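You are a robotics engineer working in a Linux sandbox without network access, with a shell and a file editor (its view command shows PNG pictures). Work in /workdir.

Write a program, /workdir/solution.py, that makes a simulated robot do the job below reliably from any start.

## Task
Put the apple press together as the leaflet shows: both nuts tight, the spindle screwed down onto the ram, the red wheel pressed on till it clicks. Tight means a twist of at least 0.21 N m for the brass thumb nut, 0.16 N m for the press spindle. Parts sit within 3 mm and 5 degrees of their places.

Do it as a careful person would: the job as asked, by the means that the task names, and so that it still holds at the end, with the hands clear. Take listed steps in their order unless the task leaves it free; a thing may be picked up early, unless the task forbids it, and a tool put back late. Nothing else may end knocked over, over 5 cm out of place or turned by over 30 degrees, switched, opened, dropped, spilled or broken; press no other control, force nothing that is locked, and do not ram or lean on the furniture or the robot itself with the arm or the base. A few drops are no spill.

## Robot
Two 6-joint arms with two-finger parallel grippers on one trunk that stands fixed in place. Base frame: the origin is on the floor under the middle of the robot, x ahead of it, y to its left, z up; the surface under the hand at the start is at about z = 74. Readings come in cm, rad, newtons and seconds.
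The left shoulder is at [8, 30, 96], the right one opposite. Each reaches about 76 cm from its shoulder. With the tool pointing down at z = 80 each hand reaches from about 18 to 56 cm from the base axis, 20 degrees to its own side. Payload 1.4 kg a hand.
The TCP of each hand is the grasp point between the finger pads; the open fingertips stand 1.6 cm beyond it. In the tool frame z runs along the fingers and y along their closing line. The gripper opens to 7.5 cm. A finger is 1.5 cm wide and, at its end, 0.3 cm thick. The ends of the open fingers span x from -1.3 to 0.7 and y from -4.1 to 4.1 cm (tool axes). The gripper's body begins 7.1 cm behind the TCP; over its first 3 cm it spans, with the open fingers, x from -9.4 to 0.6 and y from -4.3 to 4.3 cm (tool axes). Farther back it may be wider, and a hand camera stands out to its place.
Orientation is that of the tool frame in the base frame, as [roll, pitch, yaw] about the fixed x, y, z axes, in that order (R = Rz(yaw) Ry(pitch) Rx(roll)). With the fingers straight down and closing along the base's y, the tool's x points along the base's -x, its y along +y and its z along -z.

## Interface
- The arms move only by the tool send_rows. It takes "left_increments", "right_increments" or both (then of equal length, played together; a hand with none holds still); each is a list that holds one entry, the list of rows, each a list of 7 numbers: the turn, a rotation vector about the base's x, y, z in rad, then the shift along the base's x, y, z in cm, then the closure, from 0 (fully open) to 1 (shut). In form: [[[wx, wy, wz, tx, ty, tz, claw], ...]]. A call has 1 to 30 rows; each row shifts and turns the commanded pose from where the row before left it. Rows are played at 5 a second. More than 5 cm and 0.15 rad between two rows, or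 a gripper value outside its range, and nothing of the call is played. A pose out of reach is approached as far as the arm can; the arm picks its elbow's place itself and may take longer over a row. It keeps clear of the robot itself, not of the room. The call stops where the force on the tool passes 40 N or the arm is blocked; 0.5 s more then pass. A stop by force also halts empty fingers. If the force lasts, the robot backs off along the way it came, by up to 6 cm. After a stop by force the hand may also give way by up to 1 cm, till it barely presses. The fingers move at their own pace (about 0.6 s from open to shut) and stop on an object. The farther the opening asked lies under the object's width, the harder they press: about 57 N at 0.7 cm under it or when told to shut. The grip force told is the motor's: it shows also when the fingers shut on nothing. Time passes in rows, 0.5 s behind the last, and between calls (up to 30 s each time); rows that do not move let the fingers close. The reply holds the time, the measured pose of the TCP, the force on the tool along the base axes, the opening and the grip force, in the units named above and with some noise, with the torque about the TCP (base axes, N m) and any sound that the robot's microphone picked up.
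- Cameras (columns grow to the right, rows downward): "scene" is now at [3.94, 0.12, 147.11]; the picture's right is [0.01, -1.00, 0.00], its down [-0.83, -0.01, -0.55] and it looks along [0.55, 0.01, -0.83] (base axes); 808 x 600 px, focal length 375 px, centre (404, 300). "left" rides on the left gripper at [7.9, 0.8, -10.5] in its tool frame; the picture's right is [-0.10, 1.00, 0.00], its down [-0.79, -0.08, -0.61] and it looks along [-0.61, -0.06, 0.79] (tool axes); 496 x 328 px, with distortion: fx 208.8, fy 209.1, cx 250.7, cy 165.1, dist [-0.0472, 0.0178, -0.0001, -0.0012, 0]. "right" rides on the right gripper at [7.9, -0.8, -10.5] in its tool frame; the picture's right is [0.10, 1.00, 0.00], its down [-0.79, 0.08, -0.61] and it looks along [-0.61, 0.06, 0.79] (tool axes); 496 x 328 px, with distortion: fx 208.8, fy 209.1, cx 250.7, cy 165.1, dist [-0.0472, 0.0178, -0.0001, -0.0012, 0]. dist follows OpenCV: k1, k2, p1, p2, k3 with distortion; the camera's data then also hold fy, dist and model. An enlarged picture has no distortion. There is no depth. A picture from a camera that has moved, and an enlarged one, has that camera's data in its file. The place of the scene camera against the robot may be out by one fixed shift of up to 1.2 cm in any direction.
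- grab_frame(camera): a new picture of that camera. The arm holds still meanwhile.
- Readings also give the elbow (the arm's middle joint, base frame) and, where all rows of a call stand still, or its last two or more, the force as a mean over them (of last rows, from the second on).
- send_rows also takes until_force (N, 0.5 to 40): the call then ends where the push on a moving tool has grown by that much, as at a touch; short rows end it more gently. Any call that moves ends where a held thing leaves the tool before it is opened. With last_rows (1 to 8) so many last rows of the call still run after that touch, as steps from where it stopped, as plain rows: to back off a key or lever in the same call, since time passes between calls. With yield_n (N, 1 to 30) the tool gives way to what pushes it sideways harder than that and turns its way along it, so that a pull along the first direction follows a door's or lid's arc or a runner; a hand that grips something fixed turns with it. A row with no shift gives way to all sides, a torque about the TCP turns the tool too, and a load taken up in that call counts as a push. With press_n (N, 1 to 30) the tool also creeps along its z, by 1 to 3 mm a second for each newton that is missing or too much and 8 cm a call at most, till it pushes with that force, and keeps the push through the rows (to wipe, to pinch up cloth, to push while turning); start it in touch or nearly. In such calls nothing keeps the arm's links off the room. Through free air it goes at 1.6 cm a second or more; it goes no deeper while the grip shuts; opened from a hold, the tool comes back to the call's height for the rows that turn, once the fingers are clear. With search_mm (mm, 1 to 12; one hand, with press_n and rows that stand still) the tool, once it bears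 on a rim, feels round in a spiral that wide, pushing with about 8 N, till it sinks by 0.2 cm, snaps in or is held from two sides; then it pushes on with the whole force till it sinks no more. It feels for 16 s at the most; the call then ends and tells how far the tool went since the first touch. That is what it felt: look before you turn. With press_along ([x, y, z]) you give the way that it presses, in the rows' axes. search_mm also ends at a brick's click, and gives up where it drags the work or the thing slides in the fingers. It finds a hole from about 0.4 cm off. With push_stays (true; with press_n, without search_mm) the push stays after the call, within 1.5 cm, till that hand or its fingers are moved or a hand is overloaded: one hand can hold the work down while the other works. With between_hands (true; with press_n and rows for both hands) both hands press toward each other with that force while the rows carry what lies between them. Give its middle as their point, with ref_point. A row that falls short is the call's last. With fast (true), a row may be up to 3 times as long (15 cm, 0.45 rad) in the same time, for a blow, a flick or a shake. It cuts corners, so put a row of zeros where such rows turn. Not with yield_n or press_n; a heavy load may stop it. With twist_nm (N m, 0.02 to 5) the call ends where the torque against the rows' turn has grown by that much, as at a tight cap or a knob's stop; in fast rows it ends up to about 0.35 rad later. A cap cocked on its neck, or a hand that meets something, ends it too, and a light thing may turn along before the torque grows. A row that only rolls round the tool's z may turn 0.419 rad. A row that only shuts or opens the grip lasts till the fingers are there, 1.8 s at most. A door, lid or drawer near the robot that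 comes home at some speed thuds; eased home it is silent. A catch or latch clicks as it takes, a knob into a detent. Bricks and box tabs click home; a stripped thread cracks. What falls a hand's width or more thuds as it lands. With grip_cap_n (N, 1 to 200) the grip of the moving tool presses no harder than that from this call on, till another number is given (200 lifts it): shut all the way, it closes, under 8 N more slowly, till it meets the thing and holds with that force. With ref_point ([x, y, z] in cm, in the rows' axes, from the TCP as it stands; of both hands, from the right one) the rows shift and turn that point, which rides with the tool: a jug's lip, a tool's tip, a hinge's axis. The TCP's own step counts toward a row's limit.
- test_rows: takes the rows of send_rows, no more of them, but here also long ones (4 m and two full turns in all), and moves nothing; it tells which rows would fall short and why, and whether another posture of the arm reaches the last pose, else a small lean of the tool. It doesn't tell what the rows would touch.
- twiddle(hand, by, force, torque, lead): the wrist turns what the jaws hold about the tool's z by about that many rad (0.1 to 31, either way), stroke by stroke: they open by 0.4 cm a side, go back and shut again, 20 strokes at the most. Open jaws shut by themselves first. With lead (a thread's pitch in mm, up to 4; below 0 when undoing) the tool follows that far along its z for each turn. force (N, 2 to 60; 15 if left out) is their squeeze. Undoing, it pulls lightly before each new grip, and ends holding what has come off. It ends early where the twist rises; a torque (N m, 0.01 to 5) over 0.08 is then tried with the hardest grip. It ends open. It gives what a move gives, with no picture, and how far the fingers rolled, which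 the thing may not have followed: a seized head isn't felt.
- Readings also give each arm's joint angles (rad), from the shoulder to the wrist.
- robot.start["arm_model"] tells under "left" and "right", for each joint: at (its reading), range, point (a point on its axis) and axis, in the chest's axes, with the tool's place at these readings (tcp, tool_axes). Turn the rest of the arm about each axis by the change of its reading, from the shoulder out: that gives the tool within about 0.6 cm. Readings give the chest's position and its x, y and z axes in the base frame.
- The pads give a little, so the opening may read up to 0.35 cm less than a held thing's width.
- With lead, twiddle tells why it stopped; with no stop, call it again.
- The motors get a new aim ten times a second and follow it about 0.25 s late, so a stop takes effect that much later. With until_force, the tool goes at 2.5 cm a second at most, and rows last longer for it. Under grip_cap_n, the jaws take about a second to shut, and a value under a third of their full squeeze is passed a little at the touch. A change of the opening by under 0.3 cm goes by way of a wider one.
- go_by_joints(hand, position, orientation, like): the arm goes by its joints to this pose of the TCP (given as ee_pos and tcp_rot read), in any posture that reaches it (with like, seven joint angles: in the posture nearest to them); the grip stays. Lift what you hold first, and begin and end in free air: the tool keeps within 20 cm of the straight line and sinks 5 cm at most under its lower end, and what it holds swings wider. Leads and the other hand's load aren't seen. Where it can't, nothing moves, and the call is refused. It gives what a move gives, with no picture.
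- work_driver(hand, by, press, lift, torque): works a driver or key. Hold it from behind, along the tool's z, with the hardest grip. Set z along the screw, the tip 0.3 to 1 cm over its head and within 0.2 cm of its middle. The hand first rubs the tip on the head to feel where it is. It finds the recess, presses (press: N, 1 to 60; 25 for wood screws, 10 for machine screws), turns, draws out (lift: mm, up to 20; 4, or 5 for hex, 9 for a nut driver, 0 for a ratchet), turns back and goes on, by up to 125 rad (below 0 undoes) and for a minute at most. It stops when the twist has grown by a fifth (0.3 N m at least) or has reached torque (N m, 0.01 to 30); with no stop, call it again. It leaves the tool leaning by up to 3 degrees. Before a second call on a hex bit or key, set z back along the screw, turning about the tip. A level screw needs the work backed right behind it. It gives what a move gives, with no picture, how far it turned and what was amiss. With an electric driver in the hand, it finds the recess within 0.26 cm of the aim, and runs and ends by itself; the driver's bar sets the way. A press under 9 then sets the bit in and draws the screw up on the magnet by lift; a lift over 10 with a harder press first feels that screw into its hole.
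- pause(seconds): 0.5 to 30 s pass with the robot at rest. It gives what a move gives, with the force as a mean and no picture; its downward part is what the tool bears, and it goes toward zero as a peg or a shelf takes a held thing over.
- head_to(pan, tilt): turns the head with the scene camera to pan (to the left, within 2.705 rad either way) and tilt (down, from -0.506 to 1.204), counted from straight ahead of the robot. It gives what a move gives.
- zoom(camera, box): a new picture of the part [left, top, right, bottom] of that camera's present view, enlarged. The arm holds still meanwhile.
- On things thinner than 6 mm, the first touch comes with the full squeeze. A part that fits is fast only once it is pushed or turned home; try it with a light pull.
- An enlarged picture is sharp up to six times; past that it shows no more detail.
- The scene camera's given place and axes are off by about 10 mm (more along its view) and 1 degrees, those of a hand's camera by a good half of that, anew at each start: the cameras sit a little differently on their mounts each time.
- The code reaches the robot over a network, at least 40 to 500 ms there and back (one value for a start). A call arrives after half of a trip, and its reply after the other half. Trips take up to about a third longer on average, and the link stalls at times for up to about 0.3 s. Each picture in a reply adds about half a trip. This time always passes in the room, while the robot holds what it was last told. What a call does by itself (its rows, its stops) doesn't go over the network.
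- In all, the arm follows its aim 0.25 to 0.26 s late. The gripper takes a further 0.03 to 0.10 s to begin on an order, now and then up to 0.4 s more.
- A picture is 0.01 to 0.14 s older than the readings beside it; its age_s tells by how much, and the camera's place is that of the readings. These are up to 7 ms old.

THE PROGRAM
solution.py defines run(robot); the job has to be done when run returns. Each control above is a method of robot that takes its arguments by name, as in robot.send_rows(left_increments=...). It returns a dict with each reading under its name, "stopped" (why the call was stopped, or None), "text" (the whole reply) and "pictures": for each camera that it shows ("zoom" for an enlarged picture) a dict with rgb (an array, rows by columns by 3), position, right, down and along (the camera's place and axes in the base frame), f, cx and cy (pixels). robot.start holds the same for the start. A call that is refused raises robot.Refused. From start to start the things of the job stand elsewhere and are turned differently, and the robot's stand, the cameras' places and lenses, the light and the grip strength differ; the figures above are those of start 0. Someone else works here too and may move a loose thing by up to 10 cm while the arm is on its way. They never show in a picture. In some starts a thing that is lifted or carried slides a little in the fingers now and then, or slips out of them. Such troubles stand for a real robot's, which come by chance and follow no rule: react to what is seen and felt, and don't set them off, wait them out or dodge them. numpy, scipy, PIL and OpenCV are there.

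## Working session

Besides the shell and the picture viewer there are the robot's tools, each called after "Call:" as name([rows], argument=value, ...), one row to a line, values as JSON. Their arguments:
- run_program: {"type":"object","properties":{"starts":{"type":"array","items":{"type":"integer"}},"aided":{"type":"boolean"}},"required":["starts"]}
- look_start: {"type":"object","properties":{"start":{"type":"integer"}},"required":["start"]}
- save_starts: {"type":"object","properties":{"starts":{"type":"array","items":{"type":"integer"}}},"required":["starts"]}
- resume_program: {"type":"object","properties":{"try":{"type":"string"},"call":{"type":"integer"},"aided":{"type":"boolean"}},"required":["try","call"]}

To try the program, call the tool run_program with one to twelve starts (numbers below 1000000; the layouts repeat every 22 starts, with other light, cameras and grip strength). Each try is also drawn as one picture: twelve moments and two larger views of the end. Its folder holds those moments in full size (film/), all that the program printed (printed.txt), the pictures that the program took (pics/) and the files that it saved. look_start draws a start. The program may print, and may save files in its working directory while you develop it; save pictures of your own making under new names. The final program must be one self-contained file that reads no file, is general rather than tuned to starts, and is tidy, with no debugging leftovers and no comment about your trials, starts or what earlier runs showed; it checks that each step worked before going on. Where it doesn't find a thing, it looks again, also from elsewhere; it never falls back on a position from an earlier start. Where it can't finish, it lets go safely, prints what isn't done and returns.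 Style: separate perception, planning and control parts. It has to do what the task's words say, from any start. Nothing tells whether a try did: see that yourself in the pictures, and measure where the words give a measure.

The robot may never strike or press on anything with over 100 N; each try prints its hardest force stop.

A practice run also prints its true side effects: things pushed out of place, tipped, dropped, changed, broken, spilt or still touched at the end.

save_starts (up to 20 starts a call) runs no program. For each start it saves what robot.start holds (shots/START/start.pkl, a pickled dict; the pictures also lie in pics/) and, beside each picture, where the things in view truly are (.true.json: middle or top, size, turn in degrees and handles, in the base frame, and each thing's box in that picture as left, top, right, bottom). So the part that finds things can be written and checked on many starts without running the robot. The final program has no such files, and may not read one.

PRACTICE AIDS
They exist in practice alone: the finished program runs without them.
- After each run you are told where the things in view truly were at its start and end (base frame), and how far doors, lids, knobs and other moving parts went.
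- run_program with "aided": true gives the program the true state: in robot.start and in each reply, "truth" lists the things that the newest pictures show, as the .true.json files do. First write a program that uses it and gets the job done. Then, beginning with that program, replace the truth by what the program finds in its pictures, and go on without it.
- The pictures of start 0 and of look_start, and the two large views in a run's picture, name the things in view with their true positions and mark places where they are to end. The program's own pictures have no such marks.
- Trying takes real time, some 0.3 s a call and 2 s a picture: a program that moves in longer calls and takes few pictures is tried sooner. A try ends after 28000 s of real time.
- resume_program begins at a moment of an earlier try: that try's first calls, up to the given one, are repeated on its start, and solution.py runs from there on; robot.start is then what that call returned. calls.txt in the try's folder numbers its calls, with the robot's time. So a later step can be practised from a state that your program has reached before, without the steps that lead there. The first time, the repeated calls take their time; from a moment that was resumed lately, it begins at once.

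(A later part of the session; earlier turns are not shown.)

```bash
cd /workdir && cat src/57_search.py src/60_calibration.py src/70_arm.py
```

```text
# =============================================================================
# Perception: finding things anywhere on the table
# =============================================================================

def grid(xs, ys, step, height=TABLE_TOP):
    x, y = np.meshgrid(np.arange(xs[0], xs[1] + 1e-6, step), np.arange(ys[0], ys[1] + 1e-6, step))
    return np.column_stack([x.ravel(), y.ravel(), np.full(x.size, height)])


def disc(radius):
    return cv2.getStructuringElement(cv2.MORPH_ELLIPSE, (2 * radius + 1, 2 * radius + 1))


@functools.lru_cache(maxsize=None)
def marks_of(kind):
    """Points on a thing and the material that a picture from above shows at each."""
    if kind == "leaflet":
        return apply(LEAFLET_LEAN, [(0, y, z) for y, z in LEAFLET_REDS]), np.full(len(LEAFLET_REDS), RED)
    bodies = [Body(kind, SHAPES[kind])] + [Body("stave", SHAPES["stave"], pose(slot)) for slot in RACK_SLOTS if kind == "rack"]
    middle, reach = bodies[0].bounds()
    random = np.random.default_rng(0)
    points, materials = [], []
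    for eye in middle + circle(40, 6) + 55 * Z:
        aims = middle + reach * random.uniform(-1, 1, (300, 3))
        if "hoop" in kind:
            aims[:20] = [random.uniform(lug.low, lug.high) for lug in SHAPES[kind][1:3] * 10]
        rays = unit(aims - eye)
        depth, material = cast(bodies, eye, rays)[:2]
        chosen = np.isfinite(depth) & ((material == RED) | (kind != "press"))
        points.append(eye + rays[chosen] * (depth[chosen, None] + 0.1))
        materials.append(material[chosen])
    order = random.permutation(sum(map(len, points)))[:160]
    return np.vstack(points)[order], np.concatenate(materials)[order]


class Clues:
    """What a view shows of each material that the known bodies don't account for."""

    STEP = 2

    def __init__(self, view):
        self.view = view
        size = tuple(int(n) for n in view.size // self.STEP)
        smooth = cv2.GaussianBlur(view.image.mean(2), (0, 0), 1.1)
        slope = np.hypot(cv2.Sobel(smooth, cv2.CV_32F, 1, 0), cv2.Sobel(smooth, cv2.CV_32F, 0, 1)) / 8
        busy = cv2.resize(ramp(slope, 0.011, 0.022), size, interpolation=cv2.INTER_AREA)
        busy = cv2.morphologyEx(cv2.dilate(busy, disc(1)), cv2.MORPH_CLOSE, disc(3))
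        colours = cv2.resize(view.image, size, interpolation=cv2.INTER_AREA)
        self.odds = material_odds(colours)
        self.odds[ROOM] = self.odds[ROBOT] = 1
        self.grey = self.odds[TABLE].copy()
        self.odds[TABLE] *= (1 - busy) * ramp(np.ptp(colours, axis=2), 0.12, 0.07) * ramp(colours.mean(2), 0.35, 0.5)
        self.shown = self.odds[:BLACK + 1].copy()
        self.shown[STEEL] *= np.maximum(busy, ramp(colours.mean(2), 0.6, 0.5))
        self.depth = np.full(size[::-1], np.inf)
        self.known = np.where(self._table_outline(), TABLE, ROOM)
        self.gains = None

    def _table_outline(self):
        plain = cv2.morphologyEx((self.odds[TABLE] > 0.6).astype(np.uint8), cv2.MORPH_OPEN, disc(4))
        count, labels, sizes, _ = cv2.connectedComponentsWithStats(plain)
        points = grid((38, 80), (-50, 50), 1.5)
        votes = np.bincount(labels[self._cells(points[self.view.shows(points)])[0]], minlength=count)
        votes[0] = 0
        outline = np.zeros_like(plain)
        if votes.any():
            table = np.isin(labels, np.flatnonzero(votes > 0.03 * votes.max()))
            cv2.fillConvexPoly(outline, cv2.convexHull(cv2.findNonZero(table.astype(np.uint8))), 1)
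        return outline > 0

    def _cells(self, points):
        pixels, depth = self.view.project(points)
        cells = np.clip((pixels + 0.5) / self.STEP, 0, np.array(self.depth.shape[::-1]) - 1).astype(int)
        return (cells[..., 1], cells[..., 0]), np.where(np.all(np.abs(pixels + 0.5 - (cells + 0.5) * self.STEP) < 2, -1), depth, np.inf)

    def explain(self, bodies):
        eye, along = self.view.camera.position, self.view.camera.pose[:3, 2]
        for body in bodies:
            (rows, columns), _ = self._cells(corners_of(body))
            window = np.s_[rows.min():rows.max() + 1, columns.min():columns.max() + 1]
            rows, columns = np.mgrid[window]
            rays = self.view.rays((np.column_stack([columns.ravel(), rows.ravel()]) + 0.5) * self.STEP - 0.5)
            depth, material = cast([body], eye, rays)[:2]
            depth = (depth * np.abs(rays @ along)).reshape(rows.shape)
            self.known[window] = np.where(depth < self.depth[window], material.reshape(rows.shape), self.known[window])
            self.depth[window] = np.minimum(depth, self.depth[window])
        self.gains = None

    def gain(self, points, materials):
        """From 1, where a point would explain something new, to -1, where the picture speaks against it."""
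        if self.gains is None:
            explained = np.max([cv2.dilate((self.known == m).astype(np.uint8), disc(3)) * odds for m, odds in enumerate(self.odds)], 0)
            standing = np.isfinite(self.depth).astype(np.uint8)
            explained = np.maximum(explained, (cv2.dilate(standing, disc(6)) - standing) * self.grey)
            self.gains = self.shown * (1 - explained) - 0.8 * (1 - self.shown)
        cells, depth = self._cells(points)
        return np.where((depth > 3) & (depth < self.depth[cells] + 0.3), self.gains[(materials, *cells)], 0)

    def bare(self, points):
        """Whether the picture shows the bare table at some points."""
        cells, depth = self._cells(points)
        return np.isfinite(depth) & (self.known[cells] == TABLE) & (self.odds[TABLE][cells] > 0.5)


def likely_poses(clues, kind, rest, places, count):
    """The places and yaws at which a thing, resting in some way, explains the most, with their scores."""
    points, materials = marks_of(kind)
    points = apply(rest, points)
    period = PERIODS[kind] if rest[2, 2] > 0.99 else 2 * np.pi
    size = np.linalg.norm(points[:, :2], axis=1).max()
    yaws = np.arange(0, max(period, 1e-6), np.clip(0.9 / size, 3 * DEG, 30 * DEG))

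    def scores(spots, turns, chosen):
        turned_points = np.einsum("nij,pj->npi", rot(np.outer(yaws, Z)), points[chosen]).astype(np.float32)
        where = places[spots, None].astype(np.float32) + turned_points[turns]
        return sum(clue.gain(where, materials[chosen]).mean(1) for clue in clues)

    spots, turns = (index.ravel() for index in np.mgrid[:len(places), :len(yaws)])
    for used, kept in ((4, 40000), (16, 2000), (160, 2000)):
        score = scores(spots, turns, slice(used))
        best = np.argsort(-score)[:kept]
        spots, turns, score = spots[best], turns[best], score[best]
    found = []
    while len(found) < count and len(score) and score[0] > 0.08:
        found.append((score[0], upright(*places[spots[0]], yaws[turns[0]]) @ rest))
        apart = (np.linalg.norm(places[spots] - places[spots[0]], axis=1) > max(1.2, 0.3 * size)) \
            | (np.abs(wrap(yaws[turns] - yaws[turns[0]], max(period, 1e-6))) > 25 * DEG)
        spots, turns, score = spots[apart], turns[apart], score[apart]
    return found


def resting_spread(part, shift, turn):
    """Covariance of a thing that can only slide and turn on what it stands on."""
    is_round = not PERIODS[part.kind] and tilt_of(part.pose) < 0.1
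    return spread((0.05, 0.05, 0 if is_round else turn), (shift, shift, 0.01))


def find(kind, clues, bodies, places, rests=(np.eye(4),), count=4):
    """The best fitting thing of a kind that the clues hold, or None."""
    guesses = sorted((guess for rest in rests for guess in likely_poses(clues, kind, rest, places, count)), key=lambda g: -g[0])
    best, best_merit = None, 0
    for score, where in guesses[:2 * count]:
        if score < 0.45 * guesses[0][0] or best_merit > 1.25 * score + 0.5:
            break
        part = Part(kind, where)
        part.cov = resting_spread(part, 0.5, 12 if kind == "spindle" else 7)
        fit = Fit([clue.view for clue in clues], [part], bodies + [part], [part], passes=2)
        points, materials = marks_of(kind)
        score = sum(clue.gain(apply(part.pose, points), materials).mean() for clue in clues)
        part.merit = score, fit.support[part], fit.seen[part]
        if score > 0.12 and fit.support[part] > 0.55 and fit.seen[part] > 12 and score + fit.support[part] > best_merit:
            best, best_merit = part, score + fit.support[part]
    return best


# =============================================================================
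# Calibration: from the motors' readings to the true pose of a tool
# =============================================================================

class Calibration:
    """A Kalman filter over an arm's errors, fed with what its hand camera sees.

    Its state holds the joints' offsets, their sag under load and their play,
    an error of the base and of the tool, and a rest that fades as the arm moves.
    """

    OFFSET, SAG, PLAY, BASE, TOOL, REST = (slice(k, k + 6) for k in range(0, 36, 6))
    REST_COV = spread(0.15, 0.08)

    def __init__(self, chain):
        self.chain = chain
        self.state = np.zeros(36)
        self.state[self.PLAY] = -DEG * np.array([0.16, 0.05, 0.05, 0.06, 0.07, 0.04])
        joints = DEG * np.array([2, 2, 2, 3, 3, 3, 0, 0.05, 0.08, 0.4, 0.4, 0, 0.07, 0.04, 0.04, 0.05, 0.05, 0.03])
        self.cov = block_diag(np.diag(joints ** 2), spread((0.5, 0.5, 0), 1.3), spread(0.5, 0.2), self.REST_COV)
        self.usual_load = self.load(np.array([0, 0.4, 1.5, 0.6, 0, 0]))

    def load(self, q):
        """Torque of the arm's own weight at each joint, in N m."""
        points, r = self.chain.frames(q)
        axes = np.array([Z, r[1][:, 1], r[2][:, 1], r[3][:, 1], -r[4][:, 0], r[5][:, 2]])
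        centres = np.array([points[0], (points[1] + points[2]) / 2, (points[2] + points[3]) / 2,
                            points[3] + r[3] @ (-3, 0, 5), points[4] + 2 * r[4][:, 2], points[5] + 8 * r[5][:, 2]])
        weights = np.outer([0, 0.137, 0.098, 0.044, 0.039, 0.069], -Z)
        return np.array([axes[j] @ np.cross(centres[j:] - points[j], weights[j:]).sum(0) for j in range(6)])

    def _mountings(self):
        base, tool = self.state[self.BASE], self.state[self.TOOL]
        return shifted(turned(np.eye(4), base[:3], self.chain.origin), base[3:]), stepped(np.eye(4), tool)

    def forward(self, q):
        """Tool poses at joint angles, without the small errors that depend on load and motion."""
        base, tool = self._mountings()
        return base @ self.chain.forward(q + self.state[self.OFFSET]) @ tool

    def inverse(self, tools):
        """Joint angles for tool poses, and how far they keep from the limits."""
        base, tool = self._mountings()
        q, stretch = self.chain.inverse(inv(base) @ tools @ inv(tool))
        read = q - self.state[self.OFFSET]
        return read, np.minimum(np.minimum(stretch, self.chain.margin(read)), self.chain.margin(q) + 0.02)

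    def links(self, q):
        """Shoulder, elbow, wrist and flange, and the rotation of the wrist's link."""
        points, r = self.chain.frames(q + self.state[self.OFFSET])
        return [apply(self._mountings()[0], p) for p in points[1:5]], r[3]

    def angles(self, read, slack):
        """The angles behind the joints' play; slack tells on which side of it each motor lies."""
        return read + self.state[self.PLAY] * slack

    def tool(self, read, slack):
        q = self.angles(read, slack) + self.state[self.SAG] * (self.load(read) - self.usual_load)
        return stepped(self.forward(q), self.state[self.REST])

    def _slopes(self, read, slack):
        joints = self.chain.jacobian(read + self.state[self.OFFSET])
        tool = self.forward(read)
        base = np.eye(6)
        base[3:, :3] = np.cross(np.eye(3), tool[:3, 3] - self.chain.origin).T
        return np.hstack([joints, joints * (self.load(read) - self.usual_load), joints * slack, base,
                          block_diag(tool[:3, :3], tool[:3, :3]), np.eye(6)])

    def doubt(self, read, slack):
        slopes = self._slopes(read, slack)
        return slopes @ self.cov @ slopes.T

    def fade(self, share):
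        """Forget a share of the rest."""
        keep = np.ones(36)
        keep[self.REST] = np.sqrt(1 - share)
        self.state *= keep
        self.cov *= np.outer(keep, keep)
        self.cov[self.REST, self.REST] += share * self.REST_COV

    def learn(self, read, slack, seen, seen_cov):
        """Take in a tool pose that was fitted with this filter's doubt as its prior."""
        slopes, prior = self._slopes(read, slack), self.doubt(read, slack)
        gain = self.cov @ slopes.T @ np.linalg.inv(prior)
        for _ in range(2):
            self.state += gain @ step_between(self.tool(read, slack), seen)
        self.cov -= gain @ (prior - seen_cov) @ gain.T
        self.cov = (self.cov + self.cov.T) / 2


# =============================================================================
# Control of the arms
# =============================================================================

FULL_WIDTH = 7.5
PINCH = np.array([0.1, 0, 0.95])


def line_between(a, b, shift=1.0, turn=0.08, about=(0, 0, 0)):
    """Poses from a (left out) to b, with a point of the tool on a straight line."""
    pivot = pose(about)
    step = step_between(a @ pivot, b @ pivot)
    count = int(np.ceil(max(np.linalg.norm(step[:3]) / turn, np.linalg.norm(step[3:]) / shift, 1e-6)))
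    return np.array([stepped(a @ pivot, step * (k + 1) / count) @ inv(pivot) for k in range(count)])


class Arm:
    """One arm: its readings, the estimate of where its hand truly is, and its moves."""

    ROW_TURN, ROW_SHIFT = 0.145, 4.8
    STIFFNESS = np.array([8000, 8000, 8000, 1000, 1000, 1000])
    FRICTION = DEG * np.array([0.3, 0.85, 0.5, 0.4, 0.38, 0.38])

    def __init__(self, rig, name, start):
        self.rig, self.name, self.side = rig, name, 1 if name == "left" else -1
        self.chain = Chain(start["arm_model"][name], np.array(start["chest position"]))
        self.calibration = Calibration(self.chain)
        self.hand = Body(name + " hand", palm_solids(self.side))
        self.fingers = [Body("finger", finger_solids(sign), parent=self.hand) for sign in (-1, 1)]
        self.carriages = [Body("carriage", carriage_solids(sign, sign == self.side), parent=finger)
                          for sign, finger in zip((-1, 1), self.fingers)]
        self.command = self.read_pose(start)
        self.mount = inv(self.command) @ camera_pose(start["pictures"][name])
        self.camera = Camera(name, start["pictures"][name], self.mount, self.hand)
        self.bias, self.bias_count = np.zeros(6), np.zeros(6)
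        self.claw, self.held, self.grasp, self.hold_width, self.borne = 0.0, None, None, 0.0, 0.0
        self.read, self.slack = self.chain.inverse(self.command)[0], np.zeros(6)
        self.take(start)

    # -- state ----------------------------------------------------------------

    def read_pose(self, reply):
        return pose(reply[self.name + "_ee_pos"], Rotation.from_euler("xyz", reply[self.name + "_tcp_rot"]).as_matrix())

    def take(self, reply):
        self.width, self.squeeze = float(reply[self.name + "_width"]), float(reply[self.name + "_gripper_force"])
        self.force, self.torque = np.array(reply[self.name + "_ft_force"]), np.array(reply[self.name + "_wrist_torque"])
        for sign, finger in zip((-1, 1), self.fingers):
            finger.local = pose(Y * sign * self.width / 2)
        self.take_pose(self.read_pose(reply))

    def take_pose(self, reading):
        read = self.chain.inverse(reading)[0]
        moved = np.linalg.norm(step_between(self.chain.forward(self.read), reading) * (10, 10, 10, 1, 1, 1))
        if moved > 0.05:
            self.calibration.fade(min(0.12 + moved / 12, 1))
            self.slack = np.clip(self.slack + (read - self.read) / (0.17 * DEG), -1, 1)
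        self.reading, self.read = reading, read
        self.slack = np.where(np.abs(self.lead) > 0.25 * DEG, np.sign(self.lead), self.slack)
        self.estimate()

    def estimate(self):
        self.hand.local = self.calibration.tool(self.read, self.slack)
        self.hand.cov = self.calibration.doubt(self.read, self.slack)

    @property
    def pose(self):
        return self.hand.pose

    @property
    def q(self):
        return self.calibration.angles(self.read, self.slack)

    @property
    def aim(self):
        return self.chain.inverse(self.command)[0]

    @property
    def lead(self):
        """How far each joint's aim is ahead of the middle of the band in which friction holds it."""
        return self.aim - self.read - self.resting(self.read)

    def bodies(self):
        shoulder, elbow, wrist, flange = self.calibration.links(self.q)[0]
        links = Body("links", [rod(shoulder, elbow, 6), rod(elbow, wrist, 5.5), rod(wrist, flange, 5)])
        return [self.hand, links] + self.fingers + self.carriages

    def angles_for(self, poses):
        """Joint angles for poses near the present one, with all that is known of the errors here."""
        return self.calibration.inverse(poses)[0] - self.calibration.inverse(self.pose)[0] + self.q

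    def slopes(self, q, point):
        """Turn of the tool and shift of one of its points for a unit turn of each joint."""
        q = q + self.calibration.state[Calibration.OFFSET]
        slopes = self.chain.jacobian(q)
        slopes[3:] += np.cross(slopes[:3].T, self.chain.forward(q)[:3, :3] @ point).T
        return slopes

    def yielding(self, q, force, point, torque=(0, 0, 0)):
        """How far the joints give way when a point of the tool exerts a force (N) and a torque (N cm)."""
        return self.slopes(q, point).T @ np.concatenate([torque, force]) / self.STIFFNESS

    def resting(self, q):
        """The offset of the aim at which the joints bear the arm and its load with no help from friction."""
        if self.held is None:
            return self.bias
        middle = apply(inv(self.pose), self.held.bounds()[0])
        return self.bias + self.yielding(q, Z * self.borne * WEIGHTS[self.held.kind], middle)

    # -- moves ----------------------------------------------------------------

    def rows_to(self, aims):
        """Rows that lead the command through the aims (joint angles), rounded as the robot rounds them."""
        rows, command = [], self.command
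        for aim in aims:
            start = self.chain.inverse(command)[0]
            for count in itertools.count(1):
                poses = [command, *self.chain.forward(np.linspace(start, aim, count + 1)[1:])]
                steps = np.array([step_between(a, b) for a, b in zip(poses, poses[1:])])
                if np.linalg.norm(steps[:, :3], axis=1).max() < self.ROW_TURN \
                        and np.linalg.norm(steps[:, 3:], axis=1).max() < self.ROW_SHIFT:
                    break
            for target in poses[1:]:
                step = step_between(command, target)
                rows.append([*step[:3].round(4), *step[3:].round(2), self.claw])
                command = stepped(command, np.array(rows[-1][:6]))
        return rows

    def aims_along(self, path):
        """Aims that run ahead of a path by as much as friction and load hold the joints back."""
        lead = np.clip(self.lead, -self.FRICTION, self.FRICTION)
        aims = []
        for before, after in zip([self.q, *path], path):
            lead = np.clip(lead + (after - before) * self.FRICTION / (0.08 * DEG), -self.FRICTION, self.FRICTION)
            aims.append(after + lead + self.resting(after))
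        return aims

    def play(self, aims, **options):
        """Lead the command through some aims; gives the reason if that was stopped."""
        return self.rig.play({self: self.rows_to(aims)}, **options)

    def follow(self, path, **options):
        return self.play(self.aims_along(path), **options)

    def travel(self, path, width=None):
        """Follow a path through free air, and learn from where the joints come to rest."""
        last_leg = path[-1] - (path[-3] if len(path) > 2 else self.q)
        rows = self.rows_to(self.aims_along(path))
        if width is not None:
            self.claw = 1 - width / FULL_WIDTH
            rows.append([0] * 6 + [self.claw])
        stopped = self.rig.play({self: rows})
        if not stopped and (self.held is None or WEIGHTS[self.held.kind] < 0.5):
            telling = np.abs(last_leg) > 0.6 * DEG
            self.bias_count += telling
            surprise = np.clip(self.lead - np.sign(last_leg) * self.FRICTION, -0.8 * DEG, 0.8 * DEG)
            self.bias = self.bias + telling * surprise / np.minimum(self.bias_count + 1, 8)
        return stopped

    def slide_to(self, target, shift=1.0):
        return self.follow(self.angles_for(line_between(self.pose, target, shift, about=PINCH)))

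    def slide(self, offset, shift=1.0):
        return self.slide_to(shifted(self.pose, offset), shift)

    def relax(self):
        """Take all push out of the joints."""
        return self.play([self.read + self.resting(self.read)])

    def error(self, target, point):
        """The turn, and the shift of a point of the tool, that are still wanting to a target."""
        return step_between(self.pose @ pose(point), target @ pose(point))

    def anchor(self):
        """Set the command anew, to where the arm stands, after a stop has left it unknown."""
        self.command = self.chain.forward(self.read + self.resting(self.read))
        self.rig.take(self.rig.robot.go_by_joints(hand=self.name, position=self.command[:3, 3].tolist(),
                                                  orientation=Rotation.from_matrix(self.command[:3, :3]).as_euler("xyz").tolist()))

    def shake_to(self, aim):
        """Shake the wrist less and less about an aim, so that friction leaves it near there."""
        wrist = np.array([0, 0, 0, 1, 1, 1]) * DEG
        return self.play([aim + wrist * size for size in (1.1, -1, 0.9, -0.8, 0.7, -0.6, 0.5, -0.4, 0.3, 0, 0)])

    def set_width(self, width, **options):
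        self.claw = float(np.clip(1 - width / FULL_WIDTH, 0, 1))
        return self.rig.play({self: [[0] * 6 + [self.claw]]}, **options)


class Rig:
    """The robot with its two arms."""

    def __init__(self, robot):
        self.robot = robot
        self.arms = self.left, self.right = [Arm(self, name, robot.start) for name in ("left", "right")]
        self.text = ""

    def other(self, arm):
        return self.right if arm is self.left else self.left

    def take(self, reply):
        self.text = reply["text"]
        for arm in self.arms:
            arm.take(reply)

    def play(self, rows, **options):
        """Play rows for one arm or both; gives the reason if they were stopped."""
        length = max(len(own) for own in rows.values())
        for first in range(0, length, 30):
            batch = {}
            for arm, own in rows.items():
                own = (own + [[0] * 6 + [arm.claw]] * length)[first:min(first + 30, length)]
                batch[arm.name + "_increments"] = [[[float(value) for value in row] for row in own]]
                for row in own:
                    arm.command = stepped(arm.command, np.array(row[:6]))
            reply = self.robot.send_rows(**batch, **options)
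            if reply["stopped"]:
                for arm in rows:
                    arm.command = arm.read_pose(reply)
            self.take(reply)
            if reply["stopped"]:
                return reply["stopped"]
        return None
```

```bash
cd /workdir && cat src/75_sight.py src/77_survey.py src/80_routes.py src/82_grasps.py
```

```text
# =============================================================================
# Perception: looking with the cameras
# =============================================================================

class Sight:
    """Takes pictures and fits the world model to them."""

    HEAD_TILT = 0.95

    def __init__(self, rig, world):
        self.rig, self.world = rig, world
        self.head = None

    def bodies(self):
        return [self.world.table] + self.world.parts + [body for arm in self.rig.arms for body in arm.bodies()]

    def _zoom(self, name, frame):
        return self.rig.robot.zoom(camera=name, box=[float(value) for value in frame])["pictures"]["zoom"]

    def panorama(self):
        """The whole table, put together from six enlarged pictures of the head camera."""
        first = self.head is None
        if first:
            self.rig.take(self.rig.robot.head_to(pan=0.0, tilt=self.HEAD_TILT))
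            self.head = Camera("scene", self.rig.robot.start["pictures"]["scene"], np.eye(4))
        tile = self.head.size / 3
        tiles = [[self._zoom("scene", [*corner, *(corner + tile)]) for corner in tile * [(k, row) for k in range(3)]]
                 for row in (0.4, 1.4)]
        view = View(dict(tiles[0][0], rgb=np.vstack([np.hstack([t["rgb"] for t in row]) for row in tiles])), self.head)
        if first:
            self.head.local = camera_pose(tiles[0][0])
            self.head.balance(view, grid((38, 80), (-50, 50), 1.5))
        return view

    def head_view(self, points, border=1.0):
        return View(self._zoom("scene", self.head.frame_round(points, border, 6)), self.head)

    def hand_view(self, arm, points=None, border=1.0):
        frame = [0, 0, *arm.camera.size] if points is None else arm.camera.frame_round(points, border, 4)
        picture = self._zoom(arm.name, frame)
        reading = camera_pose(picture) @ inv(arm.mount)
        if np.linalg.norm(reading[:3, 3] - arm.reading[:3, 3]) > 0.07:
            arm.take_pose(reading)
        return View(picture, arm.camera)

    def fit_mount(self, arm):
        """Find where the camera truly sits on the hand, from the outlines of the fingers."""
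        tips = [apply(finger.pose, [(0.7, 0, 1.5), (0.9, 0, -4)]) for finger in arm.fingers]
        view = self.hand_view(arm, np.vstack(tips), 1.5)
        fit = Fit([view], arm.fingers, self.bodies(), [arm.camera], passes=4)
        good = min(fit.support.values()) > 0.5
        if good:
            arm.camera.cov = fit.covariance(arm.camera) + spread(0.15, 0.03)
        else:
            fit.undo()
        return good

    def fix(self, arm, views, landmarks, loose=(), needed=0.5):
        """Fit the hand's pose and the loose things to the views; keeps the result only if the pictures bear it out."""
        fit = Fit(views, [*landmarks, *loose], self.bodies(), [arm.hand, *loose])
        fit.good = all(fit.support[body] > needed and fit.seen[body] > 12 for body in loose) \
            and (not landmarks or any(fit.support[body] > needed and fit.seen[body] > 30 for body in landmarks))
        if not fit.good:
            fit.undo()
            return fit
        for body in loose:
            body.cov = fit.covariance(body) + spread(0.1, 0.02)
        arm.calibration.learn(arm.read, arm.slack, arm.pose, fit.covariance(arm.hand))
        arm.estimate()
        return fit


# =============================================================================
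# Perception: the survey of the table
# =============================================================================

KIT = ("beam", "ram", "wheel", "black hoop", "flanged hoop", "nut", "nut", "spindle") + ("stave",) * 12
PLACES = grid((18, 82), (-75, 75), 0.5)
PLACES = PLACES[np.hypot(PLACES[:, 0] - 6, np.abs(PLACES[:, 1]) - 30) < 78]


class Survey:
    """Finds the things on the table and keeps the world model up to date."""

    def __init__(self, sight):
        self.sight, self.world = sight, sight.world
        self.clues = None

    def missing(self):
        kinds = list(KIT)
        for part in self.world.parts:
            if part.kind in kinds:
                kinds.remove(part.kind)
        return kinds

    def first(self):
        """Find everything; this also fixes the head camera against the table."""
        self.world.parts = []
        view = self.sight.panorama()
        self.clues = Clues(view)
        press = self._find_fixture("press", grid((30, 75), (-35, 35), 1.0), spread((0.02, 0.02, 4), (1.5, 1.5, 0.01)))
        self._find_fixture("leaflet", grid((press.position[0] + 8, 100), (-40, 40), 0.7), spread((0, 1.5, 3), (0.8, 0.8, 0.1)))
        self._find_fixture("rack", grid((18, 75), (-60, 60), 0.8), spread((0.02, 0.02, 4), (1, 1, 0.01)))
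        for kind in ("beam", "ram", "block", "wheel", "black hoop", "flanged hoop", "nut", "nut", "spindle"):
            self.search(kind, [self.clues])
        self._refit_all(view)
        for stave in self.world.all("stave"):
            stave.attach(None)

    def _find_fixture(self, kind, places, cov):
        guesses = likely_poses([self.clues], kind, np.eye(4), places, 1)
        if not guesses:
            raise Setback(f"the {kind} is not to be seen")
        part, head = Part(kind, guesses[0][1], cov=cov), self.sight.head
        staves = [Part("stave", part.pose @ pose(slot)) for slot in RACK_SLOTS if kind == "rack"]
        for stave in staves:
            stave.attach(part)
        self.world.parts += [part] + staves
        targets, free = [part] + staves, [part]
        if kind == "press":
            head.cov, free = spread((1, 1, 0), (0, 0, 1.5)), [part, head]
        elif kind == "rack":
            press = self.world.one("press")
            press.cov, targets, free = resting_spread(press, 0.5, 0.3), targets + [press], [part, head, press]
        fit = Fit([self.clues.view], targets, self.sight.bodies(), free, passes=4)
        if head in free:
            head.cov = fit.covariance(head)
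        if fit.support[part] < 0.5 and kind != "leaflet":
            raise Setback(f"the {kind} is not clearly seen")
        self.clues.explain([part] + staves)
        return part

    def _refit_all(self, view):
        head, bodies = self.sight.head, self.sight.bodies()
        targets = [part for part in self.world.parts if part.kind != "leaflet"]
        free = [part for part in targets if part.parent is None]
        for last in (False, True):
            for part in free:
                part.cov = resting_spread(part, 1, 2)
            head.cov = spread((1, 1, 0), (0, 0, 1.5))
            fit = Fit([view], targets, bodies, [head] + free, passes=2, seek=False)
            weak = [part for part in free if fit.support[part] < 0.9]
            if last or not weak:
                break
            for part in weak:
                part.cov = resting_spread(part, 0.5, 4)
                Fit([view], [target for target in targets if part in target.lineage()], bodies, [part], passes=2)

    def search(self, kind, clues, rests=(np.eye(4),)):
        part = find(kind, clues, self.sight.bodies(), PLACES, rests)
        if part is not None:
            self.world.parts.append(part)
            for clue in clues:
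                clue.explain([part])
        return part


# =============================================================================
# Planning: clearances and routes
# =============================================================================

LEVERS = np.array([60, 60, 45, 30, 24, 16])


def carry(poses, points):
    """Points of a frame at each of many poses."""
    return np.einsum("nij,pj->npi", poses[:, :3, :3], points) + poses[:, None, :3, 3]


def link_spheres(arm, qs):
    """Centres and radii of spheres round an arm's links."""
    (shoulder, elbow, wrist, flange), rotation = arm.calibration.links(qs)
    motor = -4.0 * rotation[..., 0]
    centres = [flange, flange + motor, wrist, wrist + motor] + [wrist + (elbow - wrist) * k for k in (0.25, 0.5, 0.75, 1)] \
        + [elbow + (shoulder - elbow) * k for k in (0.3, 0.6)]
    return np.stack(centres, -2), np.array([4, 4, 4.2, 4.2, 4.5, 5.5, 6.5, 7, 6, 6])


def hand_spheres(arm, qs):
    """A few coarse spheres round a gripper."""
    points = np.array([(-0.5, 0, -0.5), (-4, 0, -7), (-4.4, 0, -13), CAMERA_BOX * (1, arm.side, 1), (3, 0, -12)])
    return carry(arm.calibration.forward(qs), points), np.array([4.5, 7.5, 4, 2.5, 3])


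class Space:
    """What an arm, with what it holds, has to keep clear of."""

    WIDE = 3.0

    def __init__(self, arm, obstacles, width, load=None, other=None):
        self.arm, self.obstacles = arm, obstacles
        self.outline = gripper_outline(arm.side, round(width, 1))
        if load is not None:
            self.outline += load
        self.other = None
        if other is not None:
            spheres = [link_spheres(other, other.q[None]), hand_spheres(other, other.q[None])]
            self.other = np.vstack([s[0][0] for s in spheres]), np.concatenate([s[1] for s in spheres])

    def gaps(self, qs, floor=0.0):
        """The clearance at each set of joint angles; the table counts as lower by floor."""
        arm = self.arm
        tools = arm.calibration.forward(qs)
        links, radii = link_spheres(arm, qs)
        points = carry(tools, self.outline.points)
        gaps = np.minimum(clearance(self.obstacles, points, self.outline.radii, self.WIDE),
                          clearance(self.obstacles, links, radii, self.WIDE))
        gaps = np.minimum(gaps, (points[..., 2] - self.outline.radii).min(1) - TABLE_TOP + floor)
        gaps = np.minimum(gaps, (links[..., 2] - radii).min(1) - TABLE_TOP)
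        camera = carry(tools, (CAMERA_BOX * (1, arm.side, 1))[None])
        gaps = np.minimum(gaps, 3 * (np.linalg.norm(links[:, 4:] - camera, axis=-1) - (5, 5.5, 6, 6, 6, 6)).min(1))
        if self.other is not None:
            hand, hand_radii = hand_spheres(arm, qs)
            centres, radii = np.concatenate([links, hand], 1), np.concatenate([radii, hand_radii])
            apart = np.linalg.norm(centres[:, :, None] - self.other[0], axis=-1) - radii[:, None] - self.other[1]
            gaps = np.minimum(gaps, apart.min((1, 2)))
        return gaps

    def route(self, start, goal):
        """Joint angles along a clear way, closer together where it is narrow; None if none is found."""
        ends = self.gaps(np.array([start, goal]))
        best, best_want = None, np.inf
        for number, vias in enumerate(self._detours(start, goal)):
            path = self._densify([start, *vias, goal])
            travel = np.cumsum(np.append(0, np.abs(np.diff(path, axis=0) * LEVERS).max(1)))
            away = np.array([travel, travel[-1] - travel])
            needed = np.minimum((ends[:, None] + 0.05 * np.maximum(away - 12, 0)).min(0) - 0.2, 0.7)
            liked = np.minimum((ends[:, None] + 0.15 * away).min(0) - 0.25, 2.2)
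            if np.any(self.gaps(path[2::4]) < needed[2::4]):
                continue
            gaps = self.gaps(path)
            want = np.max(liked - gaps)
            if np.all(gaps >= needed) and want < best_want:
                best, best_want = self._pace(path, gaps), want
            if best_want <= 0.05 * number:
                break
        return best

    def _detours(self, start, goal):
        calibration = self.arm.calibration
        yield []
        ends = calibration.forward(np.array([start, goal]))
        for rises in ((0, 5), (5, 0), (5, 5), (0, 11), (11, 0), (5, 11), (11, 5), (11, 11), (18, 11), (11, 18), (20, 20)):
            vias = [self._lifted(q, tool, rise) for q, tool, rise in zip((start, goal), ends, rises) if rise]
            yield vias
        random = np.random.default_rng(1)
        for _ in range(60):
            back = [shifted(tool, Z * random.uniform(0, 10) - tool[:3, 2] * random.uniform(0, 8)) for tool in ends]
            vias, margins = calibration.inverse(np.array(back))
            vias = [via if margin > 0 else q for via, margin, q in zip(vias, margins, (start, goal))]
            middle = (vias[0] + vias[1]) / 2 + random.normal((0, -0.3, -0.1, 0, 0, 0), 0.25)
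            yield [vias[0], np.clip(middle, self.arm.chain.low + 0.1, self.arm.chain.high - 0.1), vias[1]]

    def _lifted(self, q, tool, rise):
        lifted, margin = self.arm.calibration.inverse(shifted(tool, Z * rise))
        return lifted if margin > 0.02 else q - np.array([0, rise / 50, 0, 0, 0, 0])

    @staticmethod
    def _densify(corners):
        path = [corners[0]]
        for a, b in zip(corners, corners[1:]):
            path += list(np.linspace(a, b, int(np.abs((b - a) * LEVERS).max() / 1.2) + 2)[1:])

    @staticmethod
    def _pace(path, gaps):
        near = np.array([gaps[max(k - 3, 0):k + 4].min() for k in range(len(path))])
        kept, k = [], 0
        while k < len(path) - 1:
            k = min(k + (4 if near[k:k + 5].min() > 2.9 else 2 if near[k] > 1.2 else 1), len(path) - 1)
            kept.append(path[k])
        return kept


# =============================================================================
# Planning: grasps
# =============================================================================


class Grasp:
    """A pose of the tool in a part's frame: the fingertips meet at a point, leaning about their closing line."""

    def __init__(self, point, azimuth, lean, width, merit=0.0):
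        closing = heading(azimuth * DEG)
        approach = rot(closing * lean * DEG) @ -Z
        rotation = np.column_stack([np.cross(closing, approach), closing, approach])
        self.tool = pose(np.asarray(point) - rotation @ PINCH, rotation)
        self.lean, self.width, self.merit = lean, width, merit


def stave_grasps():
    for depth, merit in ((0.25, -0.6), (0.6, -0.25), (1.1, -0.1), (1.8, 0), (3.2, 0)):
        for lean in range(-60, 41, 10):
            point = (STAVE_LENGTH - depth) * Z
            yield Grasp(point, 90, lean, 2.4, merit - 0.004 * abs(lean))
            for aside in (0, -0.6 * np.sign(lean)) if abs(lean) > 15 else (0,):
                yield Grasp(point + aside * -Y, 0, lean, 1.0, merit - 0.004 * abs(lean) - 0.1 * abs(aside))


def hoop_grasps(wall, wall_merit):
    for lean in range(-55, 56, 5):
        for out, height, merit in ((7.7, 0.7, 0), (8.1, 0.8, -0.1), (8.4, 1.1, -0.4)):
            yield Grasp((out, 0, height), 90, lean, 0.96, merit)
    for azimuth in range(30, 151, 20):
        for lean, flip in itertools.product(range(-45, 46, 15), (0, 180)):
            yield Grasp((6.61 - wall / 2) * heading(azimuth * DEG) + 0.75 * Z, azimuth + flip, lean, wall, wall_merit)


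def beam_grasps():
    for along, lean in itertools.product((-7, -4, 0, 4, 7), range(-60, 61, 10)):
        yield Grasp((along, 0, 1.2), 90, lean, 3.6, -0.07 * abs(along))
    for azimuth, lean in itertools.product(range(0, 180, 15), range(0, 56, 10)):
        yield Grasp((0, 0, 3.25), azimuth, -lean, 2.96, -1.0)


def round_grasps(width, heights, azimuth=0):
    for (height, merit), lean in itertools.product(heights, range(-60, 21, 4)):
        yield Grasp((0, 0, height), azimuth, lean, width, merit - 0.003 * abs(lean))


GRASPS = {
    "stave": list(stave_grasps()),
    "black hoop": list(hoop_grasps(0.26, -0.3)),
    "flanged hoop": list(hoop_grasps(1.41, -0.8)),
    "ram": list(round_grasps(2.96, [(7.6, 0), (8.4, -0.1), (5.5, -0.1)])),
    "beam": list(beam_grasps()),
    "nut": list(round_grasps(3.11, [(0.9, 0), (1.15, -0.2)])),
    "spindle": list(round_grasps(2.76, [(8.0, 0)], 30)),
    "wheel": list(round_grasps(3.18, [(1.6, 0), (1.95, -0.2)])),
}


def symmetries(kind):
    """The turns about its own axis that leave a thing looking the same."""
    return np.array([upright(0, 0, 0, yaw) for yaw in np.arange(0, 359 * DEG, PERIODS[kind] or 12 * DEG)])


class Station:
    """Where a part is picked up or put down, and the way there: offsets of the part, from the last to the first.

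    The fingers need some room beyond the part's width. The part may be let go
    early, by some cm above its place, at some cost.
    """

    def __init__(self, where, way, room, early=((0.0, 0.0),)):
        self.where, self.way, self.room, self.early = where, np.array(way, float), room, early


class Choice:
    """The best way to use one grasp at one station."""

    def __init__(self, rating, where, early):
        self.rating, self.where, self.early = rating, where, early


class Transfer:
    """One arm takes a part from where it is to a station."""

    def __init__(self, arm, part, grasp, source, get, station, put):
        self.arm, self.part, self.grasp = arm, part, grasp
        self.source, self.get, self.station, self.put = source, get, station, put
        self.rating = grasp.merit + get.rating + put.rating


def source_of(part):
    if part.kind == "stave":
        return Station(part.pose, [5 * Z], 1.2)
    return Station(part.pose, [4 * Z, 11 * Z] if part.bounds()[1][2] < 3 else [4 * Z], 1.6)


class Planner:
    """Chooses arms, grasps and places to regrasp."""

    def __init__(self, rig, world):
        self.rig, self.world = rig, world

    def choices(self, arm, part, station, grasps=None, obstacles=None):
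        """For each grasp that serves at a station: the best of the part's symmetric poses."""
        grasps = GRASPS[part.kind] if grasps is None else grasps
        obstacles = self.world.obstacles(part) if obstacles is None else obstacles
        wheres = station.where @ symmetries(part.kind)
        found = {}
        for width in {grasp.width for grasp in grasps}:
            alike = [grasp for grasp in grasps if grasp.width == width]
            tools = (wheres @ np.array([grasp.tool for grasp in alike])[:, None]).reshape(-1, 4, 4)
            space = Space(arm, obstacles, width + station.room)
            way = self._rate(space, tools, station.way, np.zeros(len(tools)))
            for early, cost in station.early:
                ratings = self._rate(space, tools, [early * Z], way).reshape(len(alike), -1) - cost
                for grasp, row in zip(alike, ratings):
                    if row.max() > (found[grasp].rating if grasp in found else -np.inf):
                        found[grasp] = Choice(row.max(), wheres[row.argmax()], early)
        return found

    @staticmethod
    def _rate(space, tools, offsets, ratings):
        """Lowers the ratings of tool poses that lack room or reach at some offsets, to -inf for impossible ones."""
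        qs, margins = space.arm.calibration.inverse(np.array([pose(offset) @ tools for offset in offsets]))
        margin = margins.min(0)
        gap = np.where((margin > 0.015) & np.isfinite(ratings), np.inf, -1.0)
        for q in qs:
            alive = np.flatnonzero(gap > 0.05)
            if len(alive):
                gap[alive] = np.minimum(gap[alive], space.gaps(q[alive], floor=0.25))
        strain = 0.05 * np.sum(qs[0, :, 4:] ** 2, 1)
        rating = -1.5 * ramp(gap, 0.6, 0) ** 2 - 0.3 * ramp(gap, 2, 0) - 1.2 * ramp(margin, 0.25, 0) ** 2 - strain
        return np.where(gap > 0.05, np.minimum(rating, ratings), -np.inf)

    def direct(self, parts, station):
        """The best way to take one of some like parts to a station in one go, or None."""
        best = None
        for arm in self.rig.arms:
            nearest = sorted(parts, key=lambda part: np.linalg.norm(part.position[:2] - arm.chain.origin[:2]))
            puts = self.choices(arm, nearest[0], station)
            for part in nearest[:5] if puts else ():
                source = source_of(part)
                for grasp, get in self.choices(arm, part, source, list(puts)).items():
                    move = Transfer(arm, part, grasp, source, get, station, puts[grasp])
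                    if best is None or move.rating > best.rating:
                        best = move
        return best

    def stave_order(self, seats, staves):
        """The order in which to fill the pockets: the one that can best be filled last is taken out first."""
        others = self.world.obstacles(*staves)
        usable = {arm: list(self.choices(arm, staves[0], source_of(staves[0]), obstacles=others)) or None for arm in self.rig.arms}
        stand_ins = {seat: Part("stave", seat.where) for seat in seats}

        def ease(seat):
            obstacles = others + [part for other, part in stand_ins.items() if other is not seat]
            return max((choice.rating + grasp.merit for arm in self.rig.arms
                        for grasp, choice in self.choices(arm, staves[0], seat, usable[arm], obstacles).items()), default=-9)

        order = []
        while stand_ins:
            order.insert(0, max(stand_ins, key=ease))
            del stand_ins[order[0]]
        return order
```

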